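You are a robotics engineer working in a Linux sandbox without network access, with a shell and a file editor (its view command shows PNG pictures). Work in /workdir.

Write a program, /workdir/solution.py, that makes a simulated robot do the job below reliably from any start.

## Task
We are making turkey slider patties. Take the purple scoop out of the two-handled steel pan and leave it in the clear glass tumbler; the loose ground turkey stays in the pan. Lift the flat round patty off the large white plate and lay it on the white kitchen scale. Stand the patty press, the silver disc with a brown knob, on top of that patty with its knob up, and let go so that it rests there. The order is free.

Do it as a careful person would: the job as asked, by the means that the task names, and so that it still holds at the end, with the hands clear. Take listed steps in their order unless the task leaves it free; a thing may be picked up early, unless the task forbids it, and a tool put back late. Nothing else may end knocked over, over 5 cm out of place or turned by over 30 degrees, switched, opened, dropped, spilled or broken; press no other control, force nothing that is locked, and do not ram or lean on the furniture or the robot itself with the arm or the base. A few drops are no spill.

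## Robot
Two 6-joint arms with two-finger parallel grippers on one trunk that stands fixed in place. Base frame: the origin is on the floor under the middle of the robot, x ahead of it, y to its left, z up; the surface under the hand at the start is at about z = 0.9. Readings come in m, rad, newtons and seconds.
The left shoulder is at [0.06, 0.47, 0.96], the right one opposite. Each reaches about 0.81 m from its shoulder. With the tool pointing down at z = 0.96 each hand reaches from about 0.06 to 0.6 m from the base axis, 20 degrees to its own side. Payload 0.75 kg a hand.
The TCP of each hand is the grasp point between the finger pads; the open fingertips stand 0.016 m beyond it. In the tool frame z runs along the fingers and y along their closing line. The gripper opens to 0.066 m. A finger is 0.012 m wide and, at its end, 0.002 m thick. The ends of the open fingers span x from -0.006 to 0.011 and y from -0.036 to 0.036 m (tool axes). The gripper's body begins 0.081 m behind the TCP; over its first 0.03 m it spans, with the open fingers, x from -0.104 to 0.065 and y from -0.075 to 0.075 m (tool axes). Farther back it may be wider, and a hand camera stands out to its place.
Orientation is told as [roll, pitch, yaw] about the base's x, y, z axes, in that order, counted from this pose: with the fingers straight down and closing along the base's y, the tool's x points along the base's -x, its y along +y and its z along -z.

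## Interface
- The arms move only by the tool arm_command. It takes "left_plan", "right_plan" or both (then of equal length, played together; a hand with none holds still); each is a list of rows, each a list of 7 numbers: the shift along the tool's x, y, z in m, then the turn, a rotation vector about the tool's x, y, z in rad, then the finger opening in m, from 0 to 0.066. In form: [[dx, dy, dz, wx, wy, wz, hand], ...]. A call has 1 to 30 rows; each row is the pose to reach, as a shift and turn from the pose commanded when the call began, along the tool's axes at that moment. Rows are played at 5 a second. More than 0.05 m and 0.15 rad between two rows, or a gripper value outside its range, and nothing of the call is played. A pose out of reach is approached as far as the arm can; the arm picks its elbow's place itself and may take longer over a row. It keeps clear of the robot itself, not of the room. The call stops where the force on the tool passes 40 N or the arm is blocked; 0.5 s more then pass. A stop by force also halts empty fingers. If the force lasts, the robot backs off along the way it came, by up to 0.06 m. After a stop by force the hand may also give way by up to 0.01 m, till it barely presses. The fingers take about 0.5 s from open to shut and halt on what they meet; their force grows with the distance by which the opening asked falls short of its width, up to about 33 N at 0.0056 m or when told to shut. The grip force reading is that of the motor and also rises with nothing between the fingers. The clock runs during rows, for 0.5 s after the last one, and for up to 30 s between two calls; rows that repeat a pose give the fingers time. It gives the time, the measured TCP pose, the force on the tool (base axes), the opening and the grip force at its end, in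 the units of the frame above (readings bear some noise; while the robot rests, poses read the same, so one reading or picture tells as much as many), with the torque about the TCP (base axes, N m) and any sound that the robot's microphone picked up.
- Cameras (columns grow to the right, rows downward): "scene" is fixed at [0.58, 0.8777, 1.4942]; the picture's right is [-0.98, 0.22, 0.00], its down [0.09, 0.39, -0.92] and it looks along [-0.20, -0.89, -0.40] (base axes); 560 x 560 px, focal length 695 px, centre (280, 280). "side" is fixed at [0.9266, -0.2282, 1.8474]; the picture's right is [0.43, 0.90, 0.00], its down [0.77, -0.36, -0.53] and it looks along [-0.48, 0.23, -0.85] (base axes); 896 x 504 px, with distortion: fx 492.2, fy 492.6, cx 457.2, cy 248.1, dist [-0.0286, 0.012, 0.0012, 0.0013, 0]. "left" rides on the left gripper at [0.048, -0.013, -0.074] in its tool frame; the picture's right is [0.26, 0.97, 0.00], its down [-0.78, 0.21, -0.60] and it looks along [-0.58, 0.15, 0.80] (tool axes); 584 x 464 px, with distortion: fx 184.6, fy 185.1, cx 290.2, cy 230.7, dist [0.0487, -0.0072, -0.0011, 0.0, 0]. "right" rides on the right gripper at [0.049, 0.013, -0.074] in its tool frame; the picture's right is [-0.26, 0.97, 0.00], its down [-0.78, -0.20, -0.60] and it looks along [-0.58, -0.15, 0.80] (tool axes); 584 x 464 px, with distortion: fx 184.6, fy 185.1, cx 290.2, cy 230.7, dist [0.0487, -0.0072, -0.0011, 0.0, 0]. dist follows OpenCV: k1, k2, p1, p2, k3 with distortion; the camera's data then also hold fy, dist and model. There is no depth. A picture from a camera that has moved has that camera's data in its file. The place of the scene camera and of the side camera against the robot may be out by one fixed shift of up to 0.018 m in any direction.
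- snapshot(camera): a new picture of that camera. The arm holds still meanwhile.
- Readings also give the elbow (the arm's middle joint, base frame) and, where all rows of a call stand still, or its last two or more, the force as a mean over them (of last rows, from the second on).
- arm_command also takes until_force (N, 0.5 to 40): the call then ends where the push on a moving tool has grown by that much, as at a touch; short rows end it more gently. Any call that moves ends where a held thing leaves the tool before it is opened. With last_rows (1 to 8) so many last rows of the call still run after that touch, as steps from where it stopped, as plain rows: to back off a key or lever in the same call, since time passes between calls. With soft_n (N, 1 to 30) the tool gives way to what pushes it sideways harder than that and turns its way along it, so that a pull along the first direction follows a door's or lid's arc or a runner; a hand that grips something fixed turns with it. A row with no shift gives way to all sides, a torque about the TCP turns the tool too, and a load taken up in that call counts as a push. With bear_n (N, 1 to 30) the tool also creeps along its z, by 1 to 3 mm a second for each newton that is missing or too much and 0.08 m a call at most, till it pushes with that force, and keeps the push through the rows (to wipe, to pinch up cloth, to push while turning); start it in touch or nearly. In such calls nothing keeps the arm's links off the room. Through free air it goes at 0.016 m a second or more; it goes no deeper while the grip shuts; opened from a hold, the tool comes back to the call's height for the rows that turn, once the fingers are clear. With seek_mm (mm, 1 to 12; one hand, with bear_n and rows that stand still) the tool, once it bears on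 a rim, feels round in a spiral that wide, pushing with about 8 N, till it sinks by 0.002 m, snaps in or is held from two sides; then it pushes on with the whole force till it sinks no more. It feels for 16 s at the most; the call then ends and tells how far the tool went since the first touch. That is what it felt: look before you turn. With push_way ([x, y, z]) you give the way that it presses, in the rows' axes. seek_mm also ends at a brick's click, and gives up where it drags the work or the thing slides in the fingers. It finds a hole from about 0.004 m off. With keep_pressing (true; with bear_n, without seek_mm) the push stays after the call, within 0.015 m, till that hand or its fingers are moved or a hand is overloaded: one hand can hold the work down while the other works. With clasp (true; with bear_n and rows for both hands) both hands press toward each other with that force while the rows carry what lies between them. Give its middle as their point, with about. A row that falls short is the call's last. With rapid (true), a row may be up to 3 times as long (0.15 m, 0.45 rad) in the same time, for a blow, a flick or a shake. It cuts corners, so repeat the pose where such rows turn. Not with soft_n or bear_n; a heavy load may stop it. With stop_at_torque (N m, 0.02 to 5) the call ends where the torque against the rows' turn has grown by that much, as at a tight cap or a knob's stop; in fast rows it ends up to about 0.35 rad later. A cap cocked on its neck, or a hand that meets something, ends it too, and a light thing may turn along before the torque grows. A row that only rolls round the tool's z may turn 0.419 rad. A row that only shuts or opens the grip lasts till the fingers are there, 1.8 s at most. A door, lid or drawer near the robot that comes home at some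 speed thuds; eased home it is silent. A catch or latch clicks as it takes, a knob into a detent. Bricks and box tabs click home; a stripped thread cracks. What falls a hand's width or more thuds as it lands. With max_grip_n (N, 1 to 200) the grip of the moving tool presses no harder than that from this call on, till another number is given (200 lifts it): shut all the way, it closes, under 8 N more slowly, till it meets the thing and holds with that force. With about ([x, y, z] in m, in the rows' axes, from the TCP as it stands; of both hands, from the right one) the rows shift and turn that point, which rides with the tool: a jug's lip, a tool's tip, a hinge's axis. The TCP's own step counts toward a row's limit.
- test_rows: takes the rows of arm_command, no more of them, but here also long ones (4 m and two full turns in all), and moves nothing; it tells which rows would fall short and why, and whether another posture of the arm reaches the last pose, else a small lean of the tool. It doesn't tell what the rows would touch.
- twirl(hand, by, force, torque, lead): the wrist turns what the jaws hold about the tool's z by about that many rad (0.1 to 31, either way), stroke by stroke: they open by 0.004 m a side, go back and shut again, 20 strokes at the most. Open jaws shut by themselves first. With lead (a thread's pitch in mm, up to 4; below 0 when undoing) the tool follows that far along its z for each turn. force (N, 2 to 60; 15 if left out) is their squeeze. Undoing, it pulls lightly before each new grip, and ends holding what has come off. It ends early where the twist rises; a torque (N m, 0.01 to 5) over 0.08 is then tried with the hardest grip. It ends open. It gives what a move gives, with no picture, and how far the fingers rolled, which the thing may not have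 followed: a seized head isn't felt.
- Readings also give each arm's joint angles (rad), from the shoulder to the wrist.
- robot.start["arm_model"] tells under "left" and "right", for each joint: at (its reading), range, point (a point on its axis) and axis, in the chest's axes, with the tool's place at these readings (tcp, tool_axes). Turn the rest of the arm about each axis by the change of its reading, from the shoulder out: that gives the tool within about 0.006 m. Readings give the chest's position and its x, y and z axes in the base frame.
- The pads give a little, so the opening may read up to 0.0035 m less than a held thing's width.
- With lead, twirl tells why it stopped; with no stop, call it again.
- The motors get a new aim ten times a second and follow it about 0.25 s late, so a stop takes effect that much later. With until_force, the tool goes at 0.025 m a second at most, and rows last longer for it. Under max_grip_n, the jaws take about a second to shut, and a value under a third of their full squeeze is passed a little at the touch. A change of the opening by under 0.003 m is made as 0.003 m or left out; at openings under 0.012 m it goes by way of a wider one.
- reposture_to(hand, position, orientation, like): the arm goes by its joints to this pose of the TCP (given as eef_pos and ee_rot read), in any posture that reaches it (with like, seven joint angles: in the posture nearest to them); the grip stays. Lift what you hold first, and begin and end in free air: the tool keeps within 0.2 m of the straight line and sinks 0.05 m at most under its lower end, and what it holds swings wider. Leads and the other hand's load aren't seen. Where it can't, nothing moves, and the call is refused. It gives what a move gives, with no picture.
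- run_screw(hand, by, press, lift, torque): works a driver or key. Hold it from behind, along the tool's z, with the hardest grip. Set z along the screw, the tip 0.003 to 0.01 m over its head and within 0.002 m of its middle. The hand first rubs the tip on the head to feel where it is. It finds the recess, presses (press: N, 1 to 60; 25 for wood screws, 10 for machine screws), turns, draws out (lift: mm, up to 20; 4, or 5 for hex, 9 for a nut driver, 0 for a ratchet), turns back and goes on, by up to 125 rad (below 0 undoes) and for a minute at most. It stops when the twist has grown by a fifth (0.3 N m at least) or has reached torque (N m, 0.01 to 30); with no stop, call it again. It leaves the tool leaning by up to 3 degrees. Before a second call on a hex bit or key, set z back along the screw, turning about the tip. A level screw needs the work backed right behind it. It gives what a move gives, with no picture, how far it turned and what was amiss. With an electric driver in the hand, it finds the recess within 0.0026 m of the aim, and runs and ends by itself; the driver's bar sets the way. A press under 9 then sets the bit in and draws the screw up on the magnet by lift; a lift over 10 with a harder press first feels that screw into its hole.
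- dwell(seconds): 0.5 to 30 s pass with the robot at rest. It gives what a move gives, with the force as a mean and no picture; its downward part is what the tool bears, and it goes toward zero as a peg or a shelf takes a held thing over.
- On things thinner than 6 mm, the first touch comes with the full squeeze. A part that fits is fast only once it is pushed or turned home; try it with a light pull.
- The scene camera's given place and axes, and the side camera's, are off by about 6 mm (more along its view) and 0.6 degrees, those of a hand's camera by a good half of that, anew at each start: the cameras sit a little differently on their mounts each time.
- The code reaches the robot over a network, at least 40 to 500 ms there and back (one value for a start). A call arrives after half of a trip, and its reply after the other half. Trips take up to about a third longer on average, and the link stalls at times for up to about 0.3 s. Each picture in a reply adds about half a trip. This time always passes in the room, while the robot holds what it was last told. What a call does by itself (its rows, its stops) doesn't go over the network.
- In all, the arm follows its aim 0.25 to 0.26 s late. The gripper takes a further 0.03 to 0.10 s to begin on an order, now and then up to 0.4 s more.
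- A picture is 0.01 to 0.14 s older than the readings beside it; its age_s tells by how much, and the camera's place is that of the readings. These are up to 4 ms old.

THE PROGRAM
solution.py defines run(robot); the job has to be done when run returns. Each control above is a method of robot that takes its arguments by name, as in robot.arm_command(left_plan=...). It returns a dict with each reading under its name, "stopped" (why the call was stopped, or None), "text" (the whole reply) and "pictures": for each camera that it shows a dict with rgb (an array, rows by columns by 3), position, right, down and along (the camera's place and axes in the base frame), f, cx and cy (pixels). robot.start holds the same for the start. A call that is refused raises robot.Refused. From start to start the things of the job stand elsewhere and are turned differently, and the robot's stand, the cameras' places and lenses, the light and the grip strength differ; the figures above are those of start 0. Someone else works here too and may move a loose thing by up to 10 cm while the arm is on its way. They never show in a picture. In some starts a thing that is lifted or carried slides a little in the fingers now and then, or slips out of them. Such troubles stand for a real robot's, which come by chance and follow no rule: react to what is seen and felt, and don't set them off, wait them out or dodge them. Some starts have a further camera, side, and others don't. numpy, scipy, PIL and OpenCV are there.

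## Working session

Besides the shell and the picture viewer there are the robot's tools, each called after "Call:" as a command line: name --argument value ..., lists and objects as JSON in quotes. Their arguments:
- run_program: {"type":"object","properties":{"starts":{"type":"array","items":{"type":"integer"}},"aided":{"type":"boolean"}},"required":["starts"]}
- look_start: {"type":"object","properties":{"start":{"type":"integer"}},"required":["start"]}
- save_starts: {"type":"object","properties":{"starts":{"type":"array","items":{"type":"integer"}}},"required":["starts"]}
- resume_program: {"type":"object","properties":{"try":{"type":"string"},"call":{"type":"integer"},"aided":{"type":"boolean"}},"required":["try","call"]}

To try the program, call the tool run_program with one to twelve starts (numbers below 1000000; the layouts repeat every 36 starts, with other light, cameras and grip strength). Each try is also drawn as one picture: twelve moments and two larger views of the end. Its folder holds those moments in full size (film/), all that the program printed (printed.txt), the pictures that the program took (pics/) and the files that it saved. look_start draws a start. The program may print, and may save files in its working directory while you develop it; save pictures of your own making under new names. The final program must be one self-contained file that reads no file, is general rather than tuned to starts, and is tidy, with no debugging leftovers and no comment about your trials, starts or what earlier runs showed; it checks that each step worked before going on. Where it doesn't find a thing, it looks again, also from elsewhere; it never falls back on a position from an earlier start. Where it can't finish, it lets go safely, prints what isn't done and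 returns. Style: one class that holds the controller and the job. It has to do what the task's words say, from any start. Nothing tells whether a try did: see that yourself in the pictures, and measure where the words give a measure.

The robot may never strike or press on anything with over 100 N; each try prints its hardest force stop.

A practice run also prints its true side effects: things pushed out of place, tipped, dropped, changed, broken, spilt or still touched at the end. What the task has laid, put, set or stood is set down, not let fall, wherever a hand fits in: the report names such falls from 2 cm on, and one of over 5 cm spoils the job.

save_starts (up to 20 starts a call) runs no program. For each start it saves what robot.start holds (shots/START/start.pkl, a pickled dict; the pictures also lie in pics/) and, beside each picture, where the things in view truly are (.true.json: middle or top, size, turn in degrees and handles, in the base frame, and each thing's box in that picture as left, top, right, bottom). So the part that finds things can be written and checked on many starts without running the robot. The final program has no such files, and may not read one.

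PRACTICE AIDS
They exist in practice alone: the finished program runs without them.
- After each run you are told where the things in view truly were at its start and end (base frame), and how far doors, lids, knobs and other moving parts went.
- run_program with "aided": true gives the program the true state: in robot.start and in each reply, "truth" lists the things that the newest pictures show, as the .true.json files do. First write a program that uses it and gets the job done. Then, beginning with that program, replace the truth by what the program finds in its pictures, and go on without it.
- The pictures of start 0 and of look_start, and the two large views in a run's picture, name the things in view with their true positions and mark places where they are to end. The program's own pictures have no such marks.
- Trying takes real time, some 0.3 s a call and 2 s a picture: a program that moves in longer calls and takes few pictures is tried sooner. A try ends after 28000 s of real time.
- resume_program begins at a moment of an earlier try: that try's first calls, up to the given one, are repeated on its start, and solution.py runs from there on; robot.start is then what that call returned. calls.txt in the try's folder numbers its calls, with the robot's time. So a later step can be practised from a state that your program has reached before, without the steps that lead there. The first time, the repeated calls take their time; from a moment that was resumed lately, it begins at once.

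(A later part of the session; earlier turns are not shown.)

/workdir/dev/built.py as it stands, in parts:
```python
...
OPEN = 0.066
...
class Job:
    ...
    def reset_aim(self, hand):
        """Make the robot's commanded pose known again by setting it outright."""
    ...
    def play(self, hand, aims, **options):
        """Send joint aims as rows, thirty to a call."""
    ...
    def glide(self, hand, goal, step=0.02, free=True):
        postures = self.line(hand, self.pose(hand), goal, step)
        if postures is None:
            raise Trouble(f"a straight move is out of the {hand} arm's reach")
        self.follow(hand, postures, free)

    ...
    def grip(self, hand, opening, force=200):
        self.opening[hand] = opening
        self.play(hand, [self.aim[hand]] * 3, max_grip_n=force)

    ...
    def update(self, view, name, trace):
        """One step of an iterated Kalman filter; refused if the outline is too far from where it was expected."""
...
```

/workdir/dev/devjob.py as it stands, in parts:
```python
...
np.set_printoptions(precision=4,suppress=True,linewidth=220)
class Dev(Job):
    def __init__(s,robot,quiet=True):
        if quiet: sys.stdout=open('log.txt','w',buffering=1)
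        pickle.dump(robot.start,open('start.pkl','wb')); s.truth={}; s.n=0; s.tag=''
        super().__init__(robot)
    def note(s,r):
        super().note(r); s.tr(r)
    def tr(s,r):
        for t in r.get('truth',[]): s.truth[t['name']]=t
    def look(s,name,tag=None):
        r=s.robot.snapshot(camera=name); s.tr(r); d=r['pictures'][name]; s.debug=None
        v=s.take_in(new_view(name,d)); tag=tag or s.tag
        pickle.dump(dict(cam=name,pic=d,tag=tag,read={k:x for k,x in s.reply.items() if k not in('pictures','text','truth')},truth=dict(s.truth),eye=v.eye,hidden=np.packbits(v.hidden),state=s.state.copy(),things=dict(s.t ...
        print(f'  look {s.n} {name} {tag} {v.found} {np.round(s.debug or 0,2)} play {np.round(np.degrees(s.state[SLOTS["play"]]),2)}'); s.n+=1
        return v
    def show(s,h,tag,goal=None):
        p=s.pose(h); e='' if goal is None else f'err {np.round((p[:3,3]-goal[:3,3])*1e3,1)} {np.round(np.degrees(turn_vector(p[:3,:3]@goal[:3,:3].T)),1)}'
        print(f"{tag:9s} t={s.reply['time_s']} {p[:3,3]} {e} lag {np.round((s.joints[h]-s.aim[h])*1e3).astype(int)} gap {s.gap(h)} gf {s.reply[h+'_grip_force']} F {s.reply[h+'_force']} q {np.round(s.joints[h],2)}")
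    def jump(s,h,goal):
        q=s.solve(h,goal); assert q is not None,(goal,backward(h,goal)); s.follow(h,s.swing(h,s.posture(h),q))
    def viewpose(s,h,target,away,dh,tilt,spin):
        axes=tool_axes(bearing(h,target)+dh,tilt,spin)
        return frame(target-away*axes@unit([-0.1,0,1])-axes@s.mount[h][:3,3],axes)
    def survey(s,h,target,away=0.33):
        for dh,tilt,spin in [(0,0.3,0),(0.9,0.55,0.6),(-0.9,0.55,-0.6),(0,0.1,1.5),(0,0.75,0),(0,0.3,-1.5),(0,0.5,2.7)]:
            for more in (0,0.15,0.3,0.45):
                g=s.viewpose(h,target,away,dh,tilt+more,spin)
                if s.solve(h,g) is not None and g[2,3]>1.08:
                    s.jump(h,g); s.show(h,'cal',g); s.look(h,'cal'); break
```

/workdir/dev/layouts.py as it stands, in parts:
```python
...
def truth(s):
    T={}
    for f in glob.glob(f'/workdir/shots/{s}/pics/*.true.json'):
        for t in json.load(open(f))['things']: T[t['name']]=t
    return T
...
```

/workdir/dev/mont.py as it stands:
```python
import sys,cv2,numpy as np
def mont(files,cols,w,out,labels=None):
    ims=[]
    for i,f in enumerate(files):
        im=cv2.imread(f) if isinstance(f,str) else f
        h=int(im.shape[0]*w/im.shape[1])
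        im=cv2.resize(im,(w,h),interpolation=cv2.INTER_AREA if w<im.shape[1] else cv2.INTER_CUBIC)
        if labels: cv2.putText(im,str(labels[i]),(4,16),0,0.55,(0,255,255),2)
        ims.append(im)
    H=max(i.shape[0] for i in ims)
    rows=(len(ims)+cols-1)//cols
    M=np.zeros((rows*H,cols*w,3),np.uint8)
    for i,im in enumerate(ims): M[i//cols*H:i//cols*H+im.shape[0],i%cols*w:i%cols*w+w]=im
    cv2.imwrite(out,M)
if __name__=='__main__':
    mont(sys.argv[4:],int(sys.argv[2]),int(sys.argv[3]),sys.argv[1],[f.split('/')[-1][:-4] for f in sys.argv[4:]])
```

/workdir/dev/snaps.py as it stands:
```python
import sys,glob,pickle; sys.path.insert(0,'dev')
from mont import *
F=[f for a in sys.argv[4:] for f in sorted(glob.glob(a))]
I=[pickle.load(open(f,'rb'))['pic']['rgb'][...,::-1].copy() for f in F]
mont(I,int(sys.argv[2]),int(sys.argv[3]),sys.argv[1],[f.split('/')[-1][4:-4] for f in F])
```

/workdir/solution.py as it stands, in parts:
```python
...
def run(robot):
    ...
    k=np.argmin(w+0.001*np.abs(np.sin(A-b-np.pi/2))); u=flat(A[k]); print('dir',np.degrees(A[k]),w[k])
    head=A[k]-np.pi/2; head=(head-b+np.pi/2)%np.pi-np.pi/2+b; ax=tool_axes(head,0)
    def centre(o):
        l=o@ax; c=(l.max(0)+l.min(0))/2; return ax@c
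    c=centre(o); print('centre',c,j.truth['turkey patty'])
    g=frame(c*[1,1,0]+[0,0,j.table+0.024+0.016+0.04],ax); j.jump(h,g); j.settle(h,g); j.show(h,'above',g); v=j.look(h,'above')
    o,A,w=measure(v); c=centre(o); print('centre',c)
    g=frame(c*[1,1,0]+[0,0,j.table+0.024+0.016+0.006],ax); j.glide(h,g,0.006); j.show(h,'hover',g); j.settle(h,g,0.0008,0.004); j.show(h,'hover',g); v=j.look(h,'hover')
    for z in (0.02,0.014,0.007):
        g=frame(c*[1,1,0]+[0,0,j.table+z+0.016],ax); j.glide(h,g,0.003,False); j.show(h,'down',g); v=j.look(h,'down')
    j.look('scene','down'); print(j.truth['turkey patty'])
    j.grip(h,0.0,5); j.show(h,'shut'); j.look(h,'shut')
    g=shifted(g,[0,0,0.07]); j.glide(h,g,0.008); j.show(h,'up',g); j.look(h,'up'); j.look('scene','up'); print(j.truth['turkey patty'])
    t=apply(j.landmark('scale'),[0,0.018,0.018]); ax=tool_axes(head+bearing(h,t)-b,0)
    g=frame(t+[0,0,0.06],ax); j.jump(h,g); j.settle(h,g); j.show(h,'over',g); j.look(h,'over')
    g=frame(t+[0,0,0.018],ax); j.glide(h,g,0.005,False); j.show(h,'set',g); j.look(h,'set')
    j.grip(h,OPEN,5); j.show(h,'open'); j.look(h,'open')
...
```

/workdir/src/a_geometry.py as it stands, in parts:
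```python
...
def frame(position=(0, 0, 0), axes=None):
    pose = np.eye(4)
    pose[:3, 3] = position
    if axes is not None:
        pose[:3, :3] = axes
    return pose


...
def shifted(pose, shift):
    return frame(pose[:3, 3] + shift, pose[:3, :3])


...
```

View /workdir/pics/a.png

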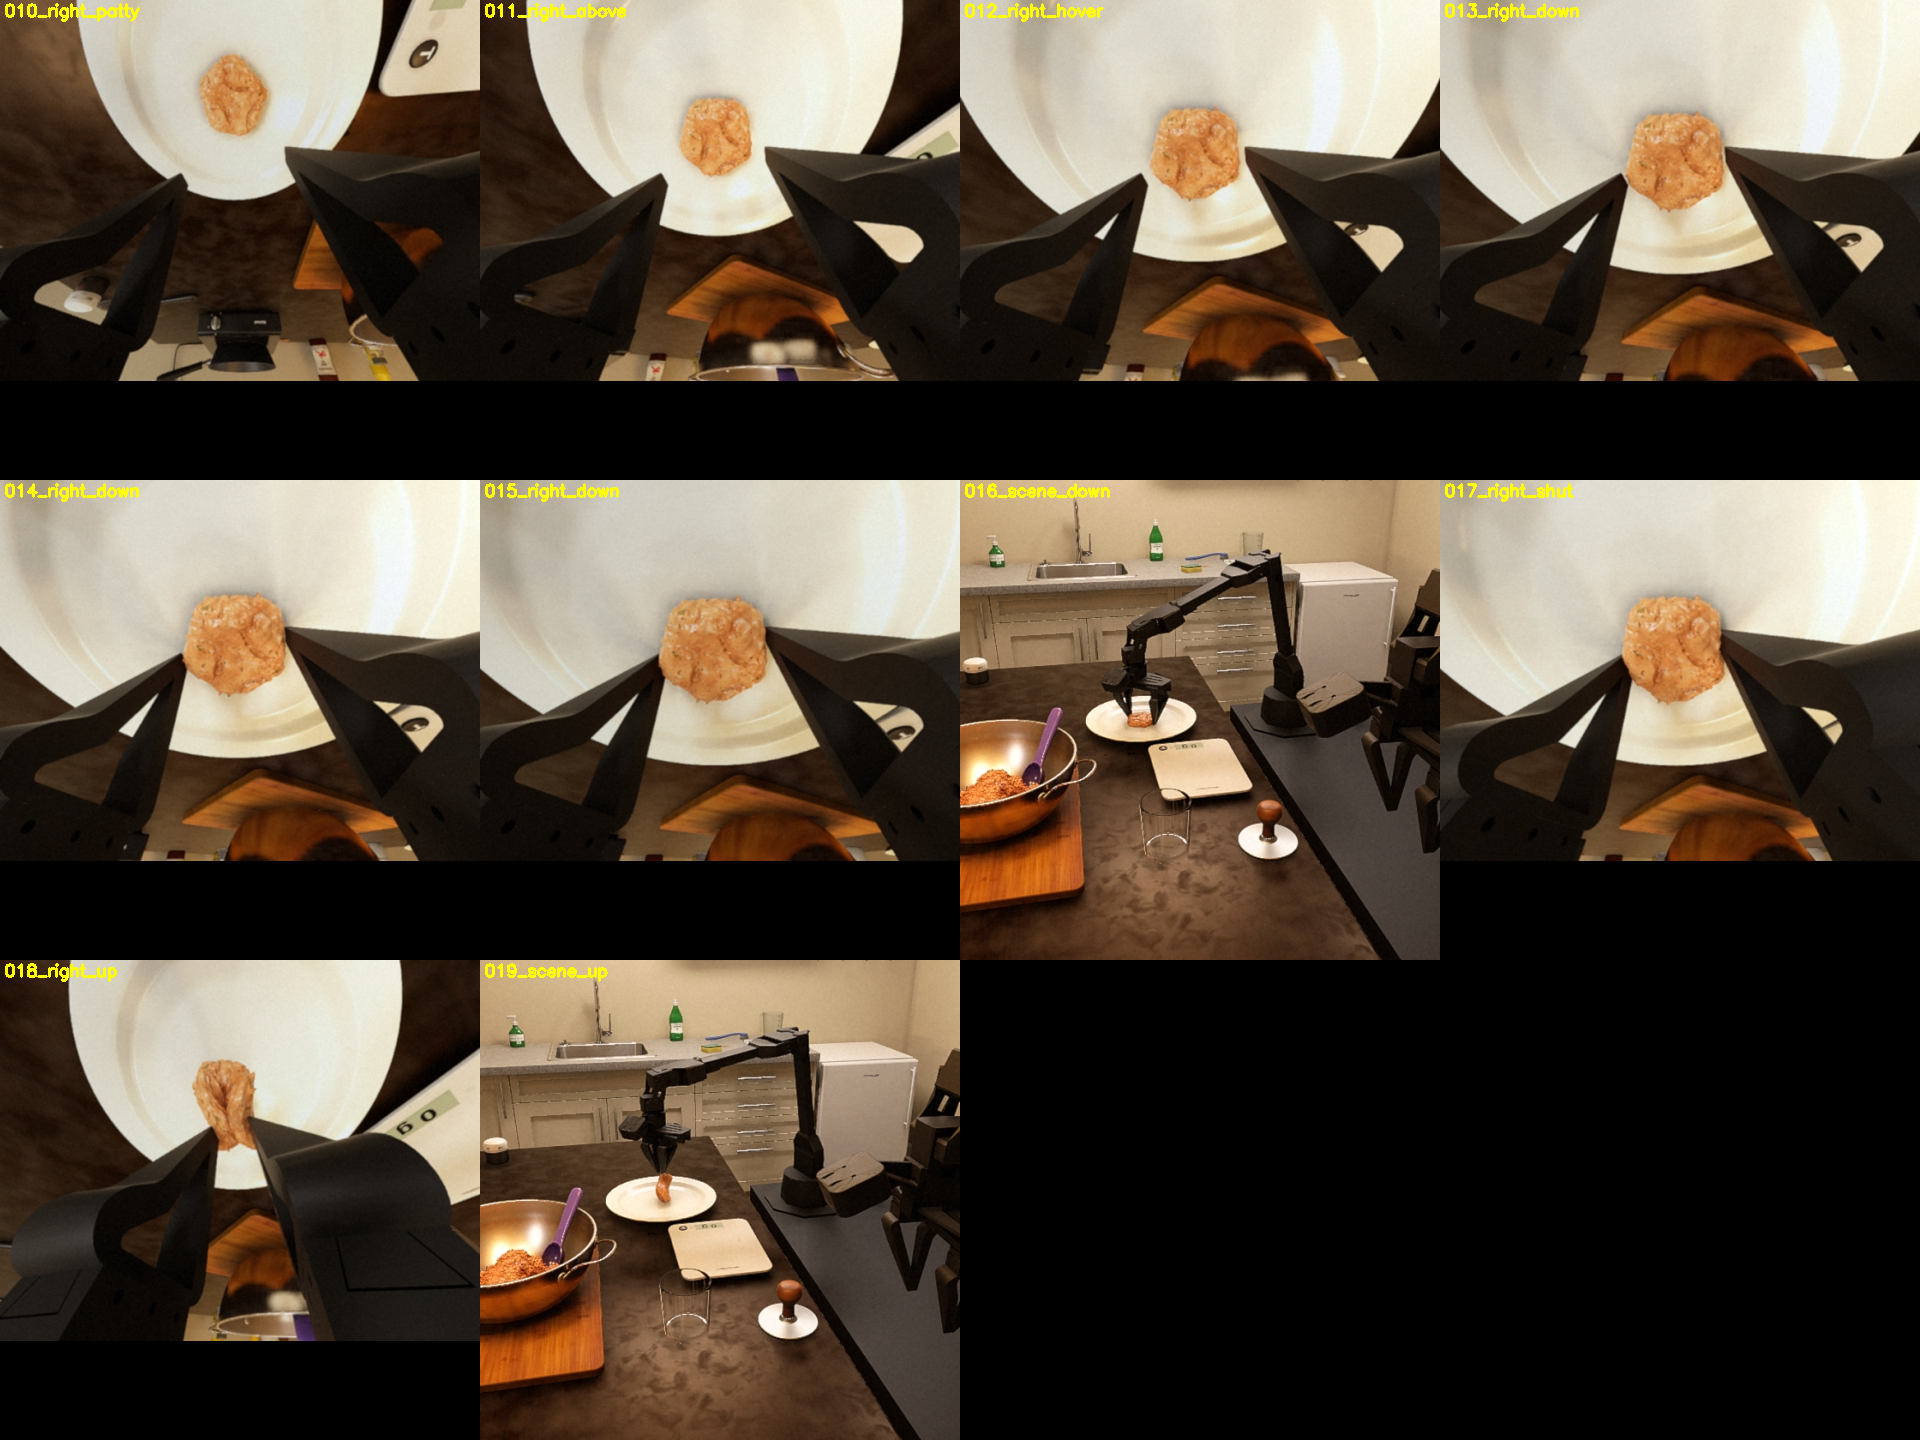

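```bash
cd /workdir; head -5 runs/007_start0/calls.txt | cut -c1-200; tail -12 runs/007_start0/calls.txt | cut -c1-200
python3 - <<'E'
s=open('/workdir/dev/devjob.py').read()
s=s.replace('''        pickle.dump(robot.start,open('start.pkl','wb')); s.truth={}; s.n=0; s.tag=''
        super().__init__(robot)
''','''        pickle.dump(robot.start,open('start.pkl','wb')); s.truth={}; s.n=0; s.tag=''
        robot=Counted(robot)
        if resume:
            s.__dict__.update(pickle.load(open('/workdir/runs/'+resume,'rb'))); s.robot=robot
        else: super().__init__(robot)
    def mark(s,name,**more):
        s.more=more; print('MARK',name,s.robot.calls)
        pickle.dump({k:v for k,v in s.__dict__.items() if k!='robot'},open(f'mark_{name}.pkl','wb'))
''').replace("def __init__(s,robot,quiet=True):","def __init__(s,robot,resume=None,quiet=True):").replace("class Dev(Job):",'''class Counted:
    def __init__(s,r): s.r=r; s.calls=0; s.start=r.start; s.Refused=r.Refused
    def __getattr__(s,n):
        f=getattr(s.r,n)
        def g(**k): s.calls+=1; return f(**k)
        return g
class Dev(Job):''')
open('/workdir/dev/devjob.py','w').write(s)
s=open('/workdir/solution.py').read()
s=s[:s.index("    for z in (0.02,0.014")]+'''    j.mark('hover',c=c,ax=ax)
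    low=frame(c*[1,1,0]+[0,0,j.table+0.0065+0.016],ax)
    for op in (0.061,0.058,0.055,0.052):
        j.glide(h,low,0.004,False); j.show(h,'down',low)
        j.grip(h,op,6); j.show(h,f'shut{op}'); j.look(h,f'shut{op}')
        g=shifted(low,[0,0,0.03]); j.glide(h,g,0.006); j.show(h,'up',g); j.play(h,[j.aim[h]]*15); j.show(h,'up',g); j.look(h,'up'); j.look('scene','up'); print(j.truth['turkey patty'])
        j.glide(h,low,0.004,False); j.grip(h,OPEN,6); j.glide(h,shifted(low,[0,0,0.025]),0.005); j.look(h,'off'); print(j.truth['turkey patty'])
'''
open('/workdir/solution.py','w').write(s)
E
```

```text
1 1.0 s reposture_to
2 2.2 s reposture_to
3 4.3 s arm_command
4 4.7 s snapshot
5 7.7 s arm_command
35 67.6 s snapshot
36 69.4 s arm_command
37 69.8 s snapshot
38 71.6 s arm_command
39 72.0 s snapshot
40 72.7 s snapshot
41 74.9 s arm_command
42 75.4 s snapshot
43 78.6 s arm_command
44 79.1 s snapshot
45 79.8 s snapshot
46 81.6 s arm_command
```

Call:
run_program --starts '[0]' --aided true

```text
start 0: the program crashed; ended at 72 s after 37 calls; force stops 0; side effects: patty is still touched; picture: runs/008_start0/film.png
truly, at the start (base frame, m): purple portion scoop middle [0.654, -0.123, 0.984], turned 45.0 degrees; tumbler middle [0.469, 0.105, 0.946], turned -35.0 degrees; turkey patty middle [0.45, -0.38, 0.915]; kitchen scale pan top [0.37, -0.112, 0.918], turned 0.0 degrees; patty press middle [0.305, 0.119, 0.937], turned -180.0 degrees; kitchen scale middle [0.37, -0.13, 0.909], turned 0.0 degrees; kitchen scale tare button middle [0.425, -0.216, 0.919], slid to -0.0 (shut 0.0, open 0.002); white patty plate middle [0.45, -0.38, 0.912], turned -90.0 degrees
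truly, at the end (base frame, m): purple portion scoop middle [0.654, -0.123, 0.984], turned 45.0 degrees; tumbler middle [0.469, 0.105, 0.946], turned -35.0 degrees; turkey patty middle [0.45, -0.379, 0.917]; kitchen scale pan top [0.37, -0.112, 0.918], turned 0.0 degrees; patty press middle [0.305, 0.119, 0.937], turned -180.0 degrees; white patty plate middle [0.45, -0.38, 0.912], turned -90.0 degrees; kitchen scale tare button middle [0.425, -0.216, 0.919], slid to -0.0 (shut 0.0, open 0.002); kitchen scale middle [0.37, -0.13, 0.909], turned 0.0 degrees; ground turkey lump middle [0.669, -0.04, 0.934]; ground turkey lump middle [0.741, -0.098, 0.942]; ground turkey lump middle [0.714, -0.069, 0.941]; ground turkey lump middle [0.762, -0.075, 0.941]; ground turkey scrap middle [0.665, 0.006, 0.935]; ground turkey lump middle [0.736, -0.044, 0.94]; steel mixing pan middle [0.751, -0.05, 0.969], turned -90.0 degrees
truly, parts that move: kitchen scale tare button slides from 0 (shut) to 2 (open) mm: -0 at the start, -0 to -0 on the way, -0 at the end
Traceback (most recent call last):
  File "solution.py", line 29, in run
    g=shifted(low,[0,0,0.03]); j.glide(h,g,0.006); j.show(h,'up',g); j.play(h,[j.aim[h]]*15); j.show(h,'up',g); j.look(h,'up'); j.look('scene','up'); print(j.truth['turkey patty'])
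                               ~~~~~~~^^^^^^^^^^^
  File "/workdir/dev/built.py", line 416, in glide
    self.follow(hand, postures, free)
    ~~~~~~~~~~~^^^^^^^^^^^^^^^^^^^^^^
  File "/workdir/dev/built.py", line 400, in follow
    self.play(hand, aims + [aim])
    ~~~~~~~~~^^^^^^^^^^^^^^^^^^^^
  File "/workdir/dev/built.py", line 387, in play
    raise Trouble(f"the {hand} arm stopped: {self.reply['stopped']}")
built.Trouble: the right arm stopped: stopped in row 3 (right hand): the held thing left the tool; the commanded pose is now the measured one
```

```bash
cd /workdir; tail -9 runs/008_start0/log.txt | cut -c1-260; tail -5 runs/008_start0/calls.txt; ls runs/008_start0/film; python3 dev/snaps.py pics/a.png 2 584 'runs/008_start0/snap01[2-9]*'
```

```text
 70.1 70.5 70.7 71.2 71.4 71.5 71.4 71.  70.5 70.1 69.5 69.1 69.3 69.4 69.5 69.3 69. ]
centre [ 0.4516 -0.3888  0.9136]
hover     t=57.7 [ 0.4528 -0.3891  0.9458] err [ 1.2 -0.2 -0.1] [0.  0.  0.1] lag [ 1  2 -7 -3  6  1] gap 0.066 gf 0.1 F [1.1, 0.7, 5.4] q [ 0.19  0.19  1.71  0.09  1.23 -0.69]
hover     t=64.4 [ 0.4519 -0.3896  0.9461] err [ 0.3 -0.7  0.2] [-0.  -0.1  0. ] lag [ 0 41 -5  1  4 -3] gap 0.066 gf 0.2 F [9.8, 2.7, -4.2] q [ 0.19  0.18  1.72  0.09  1.23 -0.69]
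  look 12 right hover ['plate'] [ 1.7  24.    0.11] play [-0.06  0.01 -0.01 -0.15 -0.1  -0.  ]
MARK hover 33
down      t=67.4 [ 0.4514 -0.389   0.922 ] err [-0.2 -0.1 -0.6] [-0.   0.2  0.1] lag [-4  3 -6  0  6 -5] gap 0.0658 gf 0.0 F [2.9, -1.0, 11.0] q [ 0.19  0.21  1.76  0.09  1.16 -0.69]
shut0.061 t=69.1 [ 0.4511 -0.3886  0.9218]  lag [-3  2 -4  0  5 -7] gap 0.0614 gf 3.1 F [0.2, 0.7, 10.5] q [ 0.19  0.21  1.76  0.09  1.16 -0.69]
  look 13 right shut0.061 [] 0 play [0. 0. 0. 0. 0. 0.]
33 64.8 s snapshot
34 67.4 s arm_command
35 69.1 s arm_command
36 69.6 s snapshot
37 71.7 s arm_command
00_0s.png
01_8s.png
02_16s.png
03_22s.png
04_27s.png
05_38s.png
06_43s.png
07_50s.png
08_58s.png
09_63s.png
10_69s.png
11_72s.png
```

View /workdir/runs/008_start0/film.png

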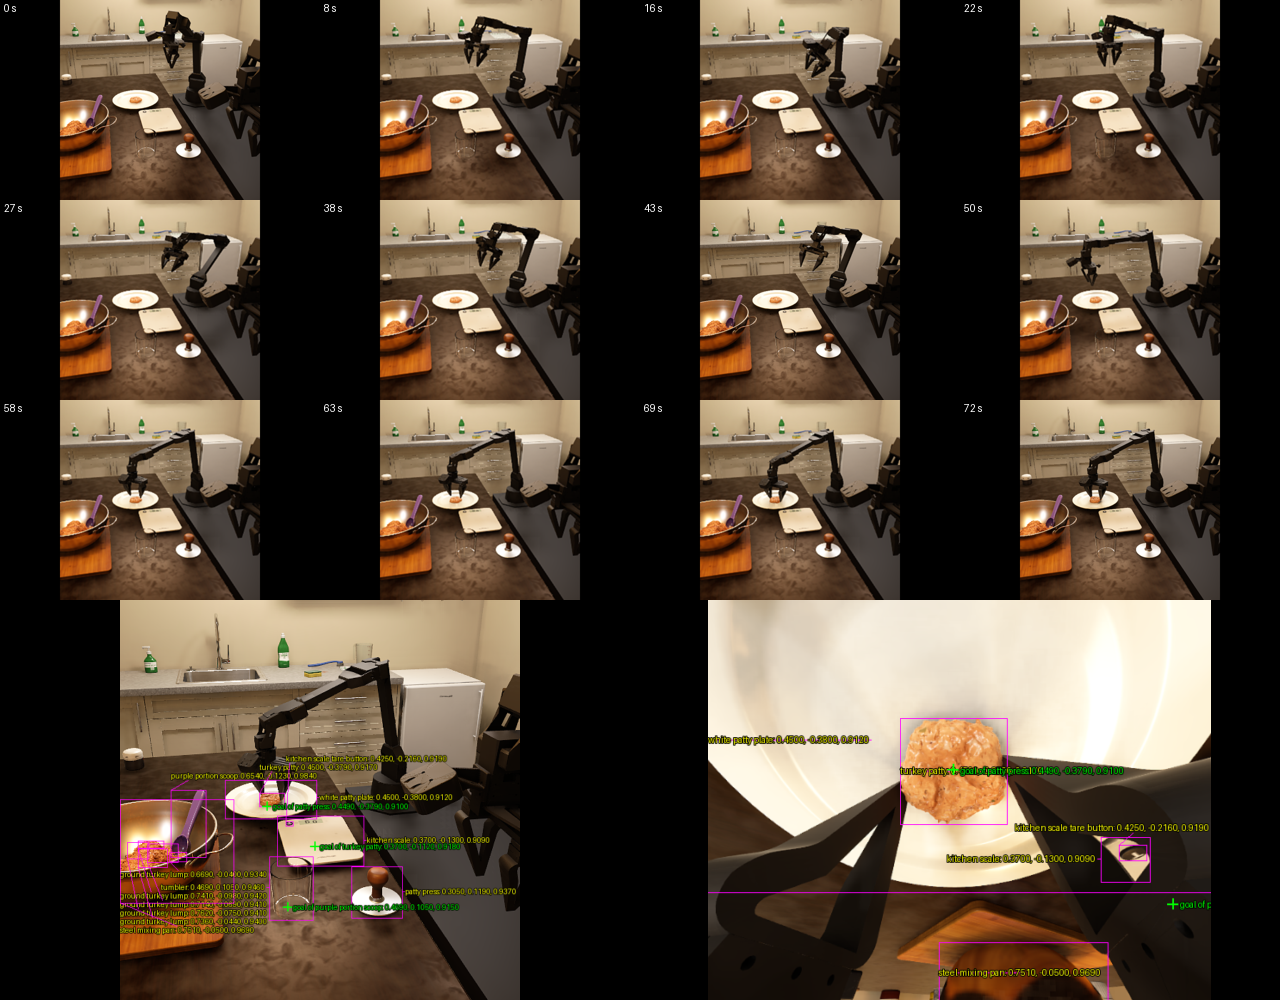

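```bash
cd /workdir; cat > solution.py <<'E'
import sys; sys.path.insert(0,'/workdir/dev')
from devjob import *
def run(robot):
    j=Dev(robot,'008_start0/mark_hover.pkl'); h='right'; c=j.more['c']; ax=j.more['ax']
    low=frame(c*[1,1,0]+[0,0,j.table+0.0055+0.016],ax)
    def T(): t=j.truth['turkey patty']; print('   ',t['centre'],t['corners'],t['top_z'])
    for op in (0.056,0.052,0.048):
        j.glide(h,low,0.004,False); j.show(h,'down',low); j.look(h,'down'); T()
        j.grip(h,op,6); j.show(h,f'shut{op}'); j.look(h,f'shut{op}'); T()
        g=shifted(low,[0,0,0.025])
        for k in range(2):
            try: j.glide(h,g,0.004); break
            except Trouble as e: print(e); j.reset_aim(h)
        j.show(h,'up',g); j.look(h,'up'); T(); j.play(h,[j.aim[h]]*25); j.show(h,'up',g); j.look(h,'up'); j.look('scene','up'); T()
        j.glide(h,low,0.004,False); j.grip(h,OPEN,6); j.glide(h,shifted(low,[0,0,0.025]),0.005); j.look(h,'off'); T()
E
```

```text
(no output)
```

Call:
resume_program --try "008_start0" --call 33 --aided true

```text
start 0: the program crashed; ended at 124 s after 33 calls; force stops 0; side effects: patty is still touched; picture: runs/009_start0/film.png
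truly, at the start (base frame, m): purple portion scoop middle [0.654, -0.123, 0.984], turned 45.0 degrees; tumbler middle [0.469, 0.105, 0.946], turned -35.0 degrees; turkey patty middle [0.45, -0.38, 0.915]; kitchen scale pan top [0.37, -0.112, 0.918], turned 0.0 degrees; patty press middle [0.305, 0.119, 0.937], turned -180.0 degrees; kitchen scale middle [0.37, -0.13, 0.909], turned 0.0 degrees; kitchen scale tare button middle [0.425, -0.216, 0.919], slid to -0.0 (shut 0.0, open 0.002); white patty plate middle [0.45, -0.38, 0.912], turned -90.0 degrees
truly, at the end (base frame, m): purple portion scoop middle [0.654, -0.123, 0.984], turned 45.0 degrees; tumbler middle [0.469, 0.105, 0.946], turned -35.0 degrees; turkey patty middle [0.452, -0.381, 0.915]; kitchen scale pan top [0.37, -0.112, 0.918], turned 0.0 degrees; patty press middle [0.305, 0.119, 0.937], turned -180.0 degrees; white patty plate middle [0.449, -0.379, 0.912], turned -90.0 degrees; kitchen scale tare button middle [0.425, -0.216, 0.919], slid to -0.0 (shut 0.0, open 0.002); kitchen scale middle [0.37, -0.13, 0.909], turned 0.0 degrees; ground turkey lump middle [0.669, -0.04, 0.934]; ground turkey lump middle [0.741, -0.098, 0.942]; ground turkey lump middle [0.714, -0.069, 0.941]; ground turkey lump middle [0.762, -0.075, 0.941]; ground turkey scrap middle [0.665, 0.006, 0.935]; ground turkey lump middle [0.736, -0.044, 0.94]; steel mixing pan middle [0.751, -0.05, 0.969], turned -90.0 degrees
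truly, parts that move: kitchen scale tare button slides from 0 (shut) to 2 (open) mm: -0 at the start, -0 to -0 on the way, -0 at the end
Traceback (most recent call last):
  File "solution.py", line 9, in run
    j.grip(h,op,6); j.show(h,f'shut{op}'); j.look(h,f'shut{op}'); T()
    ~~~~~~^^^^^^^^
  File "/workdir/dev/built.py", line 433, in grip
    self.play(hand, [self.aim[hand]] * 3, max_grip_n=force)
    ~~~~~~~~~^^^^^^^^^^^^^^^^^^^^^^^^^^^^^^^^^^^^^^^^^^^^^^
  File "/workdir/dev/built.py", line 387, in play
    raise Trouble(f"the {hand} arm stopped: {self.reply['stopped']}")
built.Trouble: the right arm stopped: stopped in row 2 (right hand): the held thing left the tool; the commanded pose is now the measured one
```

```bash
cd /workdir; cut -c1-230 runs/009_start0/log.txt; python3 dev/snaps.py pics/a.png 4 480 'runs/009_start0/snap*'
```

```text
down      t=67.6 [ 0.4513 -0.3898  0.9218] err [-0.3 -0.9  0.3] [-0.1  0.2  0.1] lag [-5  1 -7 -1  9 -7] gap 0.0658 gf 0.1 F [5.4, -0.7, 13.7] q [ 0.19  0.21  1.76  0.09  1.16 -0.69]
  look 13 right down [] 0 play [0. 0. 0. 0. 0. 0.]
    [0.45, -0.38, 0.915] [[0.482, -0.37, 0.909], [0.442, -0.346, 0.915], [0.416, -0.384, 0.916], [0.459, -0.41, 0.909]] 0.924
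shut0.056 t=70.0 [ 0.451  -0.3894  0.9217]  lag [-3  1 -6 -1  9 -8] gap 0.0616 gf 5.6 F [-1.2, -0.3, 11.6] q [ 0.19  0.21  1.76  0.09  1.16 -0.69]
  look 14 right shut0.056 [] 0 play [0. 0. 0. 0. 0. 0.]
    [0.45, -0.38, 0.915] [[0.484, -0.377, 0.912], [0.442, -0.346, 0.915], [0.415, -0.379, 0.911], [0.442, -0.413, 0.916]] 0.924
the right arm stopped: stopped in row 5 (right hand): the held thing left the tool; the commanded pose is now the measured one
up        t=75.7 [ 0.4495 -0.3889  0.9448] err [-2.2 -0.1 -1.7] [-0.3  0.2  0.1] lag [ 4 40 15 -3  0  0] gap 0.0549 gf 0.1 F [1.0, 1.4, -9.9] q [ 0.19  0.18  1.73  0.08  1.23 -0.69]
  look 15 right up ['plate'] [ 1.64 23.    0.12] play [-0.06  0.01 -0.01 -0.15 -0.09  0.  ]
    [0.449, -0.38, 0.924] [[0.482, -0.377, 0.92], [0.442, -0.347, 0.925], [0.415, -0.38, 0.93], [0.44, -0.413, 0.926]] 0.939
up        t=82.4 [ 0.4508 -0.3892  0.9475] err [-0.8 -0.4  1. ] [-0.2 -0.1  0. ] lag [ 3 36 10 -3  1  1] gap 0.0549 gf 0.1 F [5.2, 1.7, -6.3] q [ 0.19  0.18  1.72  0.08  1.23 -0.69]
  look 16 right up ['plate'] [ 2.38 24.    0.19] play [-0.06 -0.02 -0.02 -0.12 -0.01 -0.  ]
  look 17 scene up ['plate', 'scale'] [ 6.24 71.    0.2 ] play [0. 0. 0. 0. 0. 0.]
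    [0.45, -0.38, 0.924] [[0.483, -0.378, 0.919], [0.444, -0.347, 0.926], [0.416, -0.381, 0.931], [0.442, -0.413, 0.926]] 0.939
  look 18 right off ['plate'] [ 2.98 24.    0.12] play [-0.08  0.01 -0.03 -0.24 -0.14 -0.  ]
    [0.448, -0.379, 0.915] [[0.482, -0.374, 0.913], [0.44, -0.345, 0.916], [0.413, -0.379, 0.912], [0.44, -0.412, 0.915]] 0.925
down      t=93.5 [ 0.4505 -0.3884  0.9221] err [-1.2  0.4  0.6] [-0.1  0.  -0.1] lag [ 0 -2 -3 -4  6  3] gap 0.0658 gf 0.0 F [2.0, -0.5, 11.7] q [ 0.19  0.21  1.77  0.08  1.15 -0.68]
  look 19 right down [] 0 play [0. 0. 0. 0. 0. 0.]
    [0.448, -0.379, 0.915] [[0.482, -0.374, 0.913], [0.44, -0.345, 0.916], [0.413, -0.379, 0.912], [0.44, -0.412, 0.915]] 0.925
shut0.052 t=96.4 [ 0.4502 -0.3881  0.922 ]  lag [ 0 -2 -3 -2  8 -1] gap 0.0538 gf 4.0 F [-5.1, -1.2, 8.3] q [ 0.19  0.21  1.77  0.09  1.16 -0.69]
  look 20 right shut0.052 [] 0 play [0. 0. 0. 0. 0. 0.]
    [0.449, -0.379, 0.915] [[0.482, -0.374, 0.912], [0.441, -0.345, 0.916], [0.413, -0.38, 0.913], [0.44, -0.412, 0.915]] 0.925
the right arm stopped: stopped in row 6 (right hand): the held thing left the tool; the commanded pose is now the measured one
up        t=102.3 [ 0.4517 -0.389   0.9477] err [ 0.1 -0.2  1.1] [-0.1  0.2  0.1] lag [ 3 43  7 -1  4 -3] gap 0.0517 gf 0.6 F [0.3, 1.0, -10.6] q [ 0.19  0.18  1.71  0.08  1.24 -0.69]
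  look 21 right up ['plate'] [ 2.66 24.    0.16] play [-0.07  0.02 -0.01 -0.17 -0.11 -0.  ]
    [0.451, -0.38, 0.928] [[0.484, -0.376, 0.928], [0.45, -0.348, 0.925], [0.416, -0.381, 0.927], [0.442, -0.413, 0.924]] 0.943
up        t=108.9 [ 0.4528 -0.3896  0.9504] err [ 1.1 -0.8  3.9] [-0.1 -0.2  0. ] lag [ 3 38  5 -3  4 -3] gap 0.0517 gf 0.1 F [4.8, 1.0, -6.7] q [ 0.19  0.18  1.71  0.08  1.24 -0.69]
  look 22 right up ['plate'] [ 1.97 25.    0.12] play [-0.06  0.02 -0.01 -0.16 -0.12 -0.  ]
  look 23 scene up ['plate', 'scale'] [ 5.77 71.    0.2 ] play [0. 0. 0. 0. 0. 0.]
    [0.451, -0.381, 0.92] [[0.483, -0.376, 0.912], [0.45, -0.348, 0.921], [0.417, -0.381, 0.927], [0.442, -0.412, 0.913]] 0.937
  look 24 right off ['plate'] [ 3.31 27.    0.18] play [-0.08  0.03 -0.01 -0.18 -0.11  0.  ]
    [0.452, -0.381, 0.915] [[0.485, -0.374, 0.912], [0.442, -0.348, 0.917], [0.417, -0.389, 0.916], [0.459, -0.414, 0.908]] 0.924
down      t=120.0 [ 0.4521 -0.389   0.924 ] err [ 0.4 -0.1  2.5] [ 0.  -0.4  0. ] lag [ 3 -6 -5 -4  3  2] gap 0.066 gf 0.1 F [1.3, 0.6, 10.6] q [ 0.19  0.2   1.77  0.08  1.15 -0.69]
  look 25 right down [] 0 play [0. 0. 0. 0. 0. 0.]
    [0.452, -0.382, 0.914] [[0.485, -0.373, 0.911], [0.442, -0.348, 0.917], [0.416, -0.384, 0.912], [0.458, -0.414, 0.907]] 0.924
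```

View /workdir/pics/a.png

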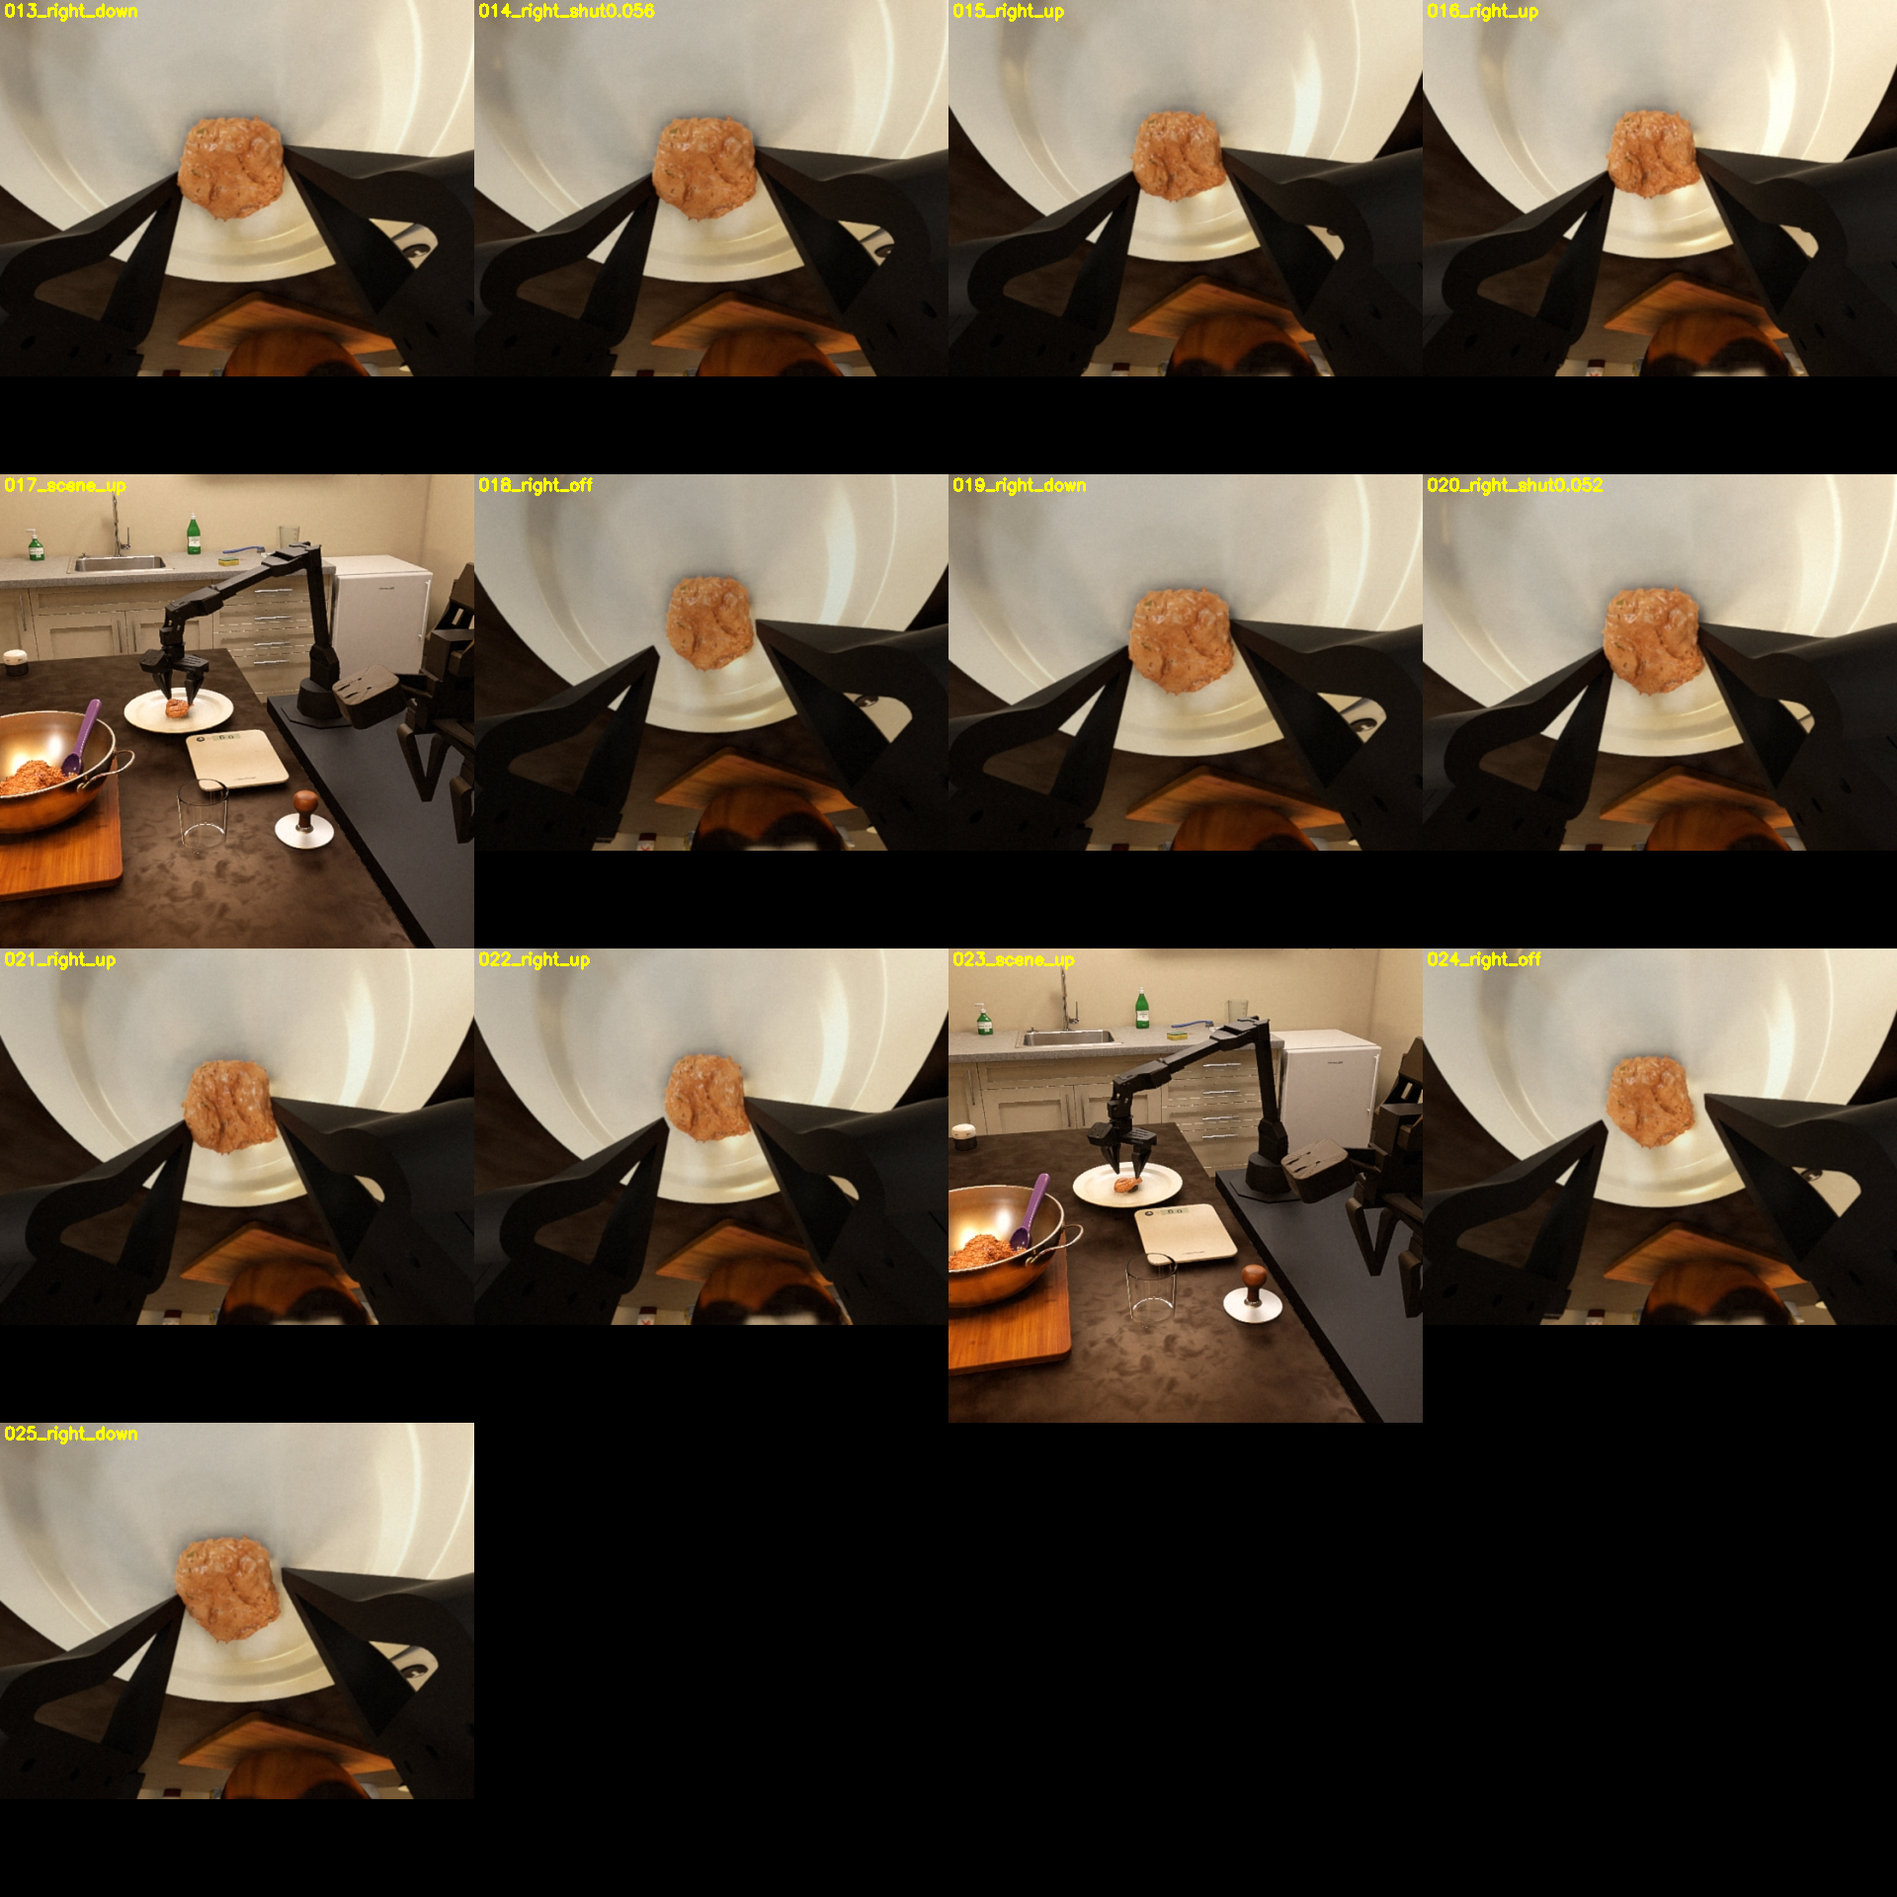

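```bash
cd /workdir; cat > solution.py <<'E'
import sys; sys.path.insert(0,'/workdir/dev')
from devjob import *
def run(robot):
    j=Dev(robot,'008_start0/mark_hover.pkl'); h='right'; c=j.more['c']; ax=j.more['ax']
    low=frame(c*[1,1,0]+[0,0,j.table+0.0055+0.016],ax)
    def T(): t=j.truth['turkey patty']; print('   ',t['centre'],t['corners'],t['top_z'])
    def tr(f,*a):
        for k in range(3):
            try: return f(*a)
            except Trouble as e: print(e); j.aim[h]=j.joints[h].copy()
    j.glide(h,low,0.004,False); j.show(h,'down',low)
    for op in (0.056,0.048,0.040,0.032,0.024,0.0):
        tr(j.grip,h,op,6); j.show(h,f'shut{op}'); j.look(h,f'shut{op}'); T()
    j.look('scene','shut')
    g=shifted(low,[0,0,0.05]); tr(j.glide,h,g,0.005)
    j.show(h,'up',g); j.look(h,'up'); T(); tr(j.play,h,[j.aim[h]]*30); j.show(h,'up',g); j.look(h,'up'); j.look('scene','up'); T()
    tr(j.glide,h,low,0.004,False); j.grip(h,OPEN,6); j.glide(h,shifted(low,[0,0,0.04]),0.005); j.look(h,'off'); T()
E
```

```text
(no output)
```

Call:
resume_program --try "008_start0" --call 33 --aided true

```text
start 0: the program ran to its end; ended at 104 s after 23 calls; force stops 0; side effects: none; picture: runs/010_start0/film.png
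truly, at the start (base frame, m): purple portion scoop middle [0.654, -0.123, 0.984], turned 45.0 degrees; tumbler middle [0.469, 0.105, 0.946], turned -35.0 degrees; turkey patty middle [0.45, -0.38, 0.915]; kitchen scale pan top [0.37, -0.112, 0.918], turned 0.0 degrees; patty press middle [0.305, 0.119, 0.937], turned -180.0 degrees; kitchen scale middle [0.37, -0.13, 0.909], turned 0.0 degrees; kitchen scale tare button middle [0.425, -0.216, 0.919], slid to -0.0 (shut 0.0, open 0.002); white patty plate middle [0.45, -0.38, 0.912], turned -90.0 degrees
truly, at the end (base frame, m): purple portion scoop middle [0.654, -0.123, 0.984], turned 45.0 degrees; tumbler middle [0.469, 0.105, 0.946], turned -35.0 degrees; turkey patty middle [0.481, -0.401, 0.918]; kitchen scale pan top [0.37, -0.112, 0.918], turned 0.0 degrees; patty press middle [0.305, 0.119, 0.937], turned -180.0 degrees; white patty plate middle [0.45, -0.38, 0.912], turned -90.0 degrees; kitchen scale tare button middle [0.425, -0.216, 0.919], slid to -0.0 (shut 0.0, open 0.002); kitchen scale middle [0.37, -0.13, 0.909], turned 0.0 degrees; ground turkey lump middle [0.669, -0.04, 0.934]; ground turkey lump middle [0.741, -0.098, 0.942]; ground turkey lump middle [0.714, -0.069, 0.941]; ground turkey lump middle [0.762, -0.075, 0.941]; ground turkey scrap middle [0.665, 0.006, 0.935]; ground turkey lump middle [0.736, -0.044, 0.94]; steel mixing pan middle [0.751, -0.05, 0.969], turned -90.0 degrees
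truly, parts that move: kitchen scale tare button slides from 0 (shut) to 2 (open) mm: -0 at the start, -0 to -0 on the way, -0 at the end
```

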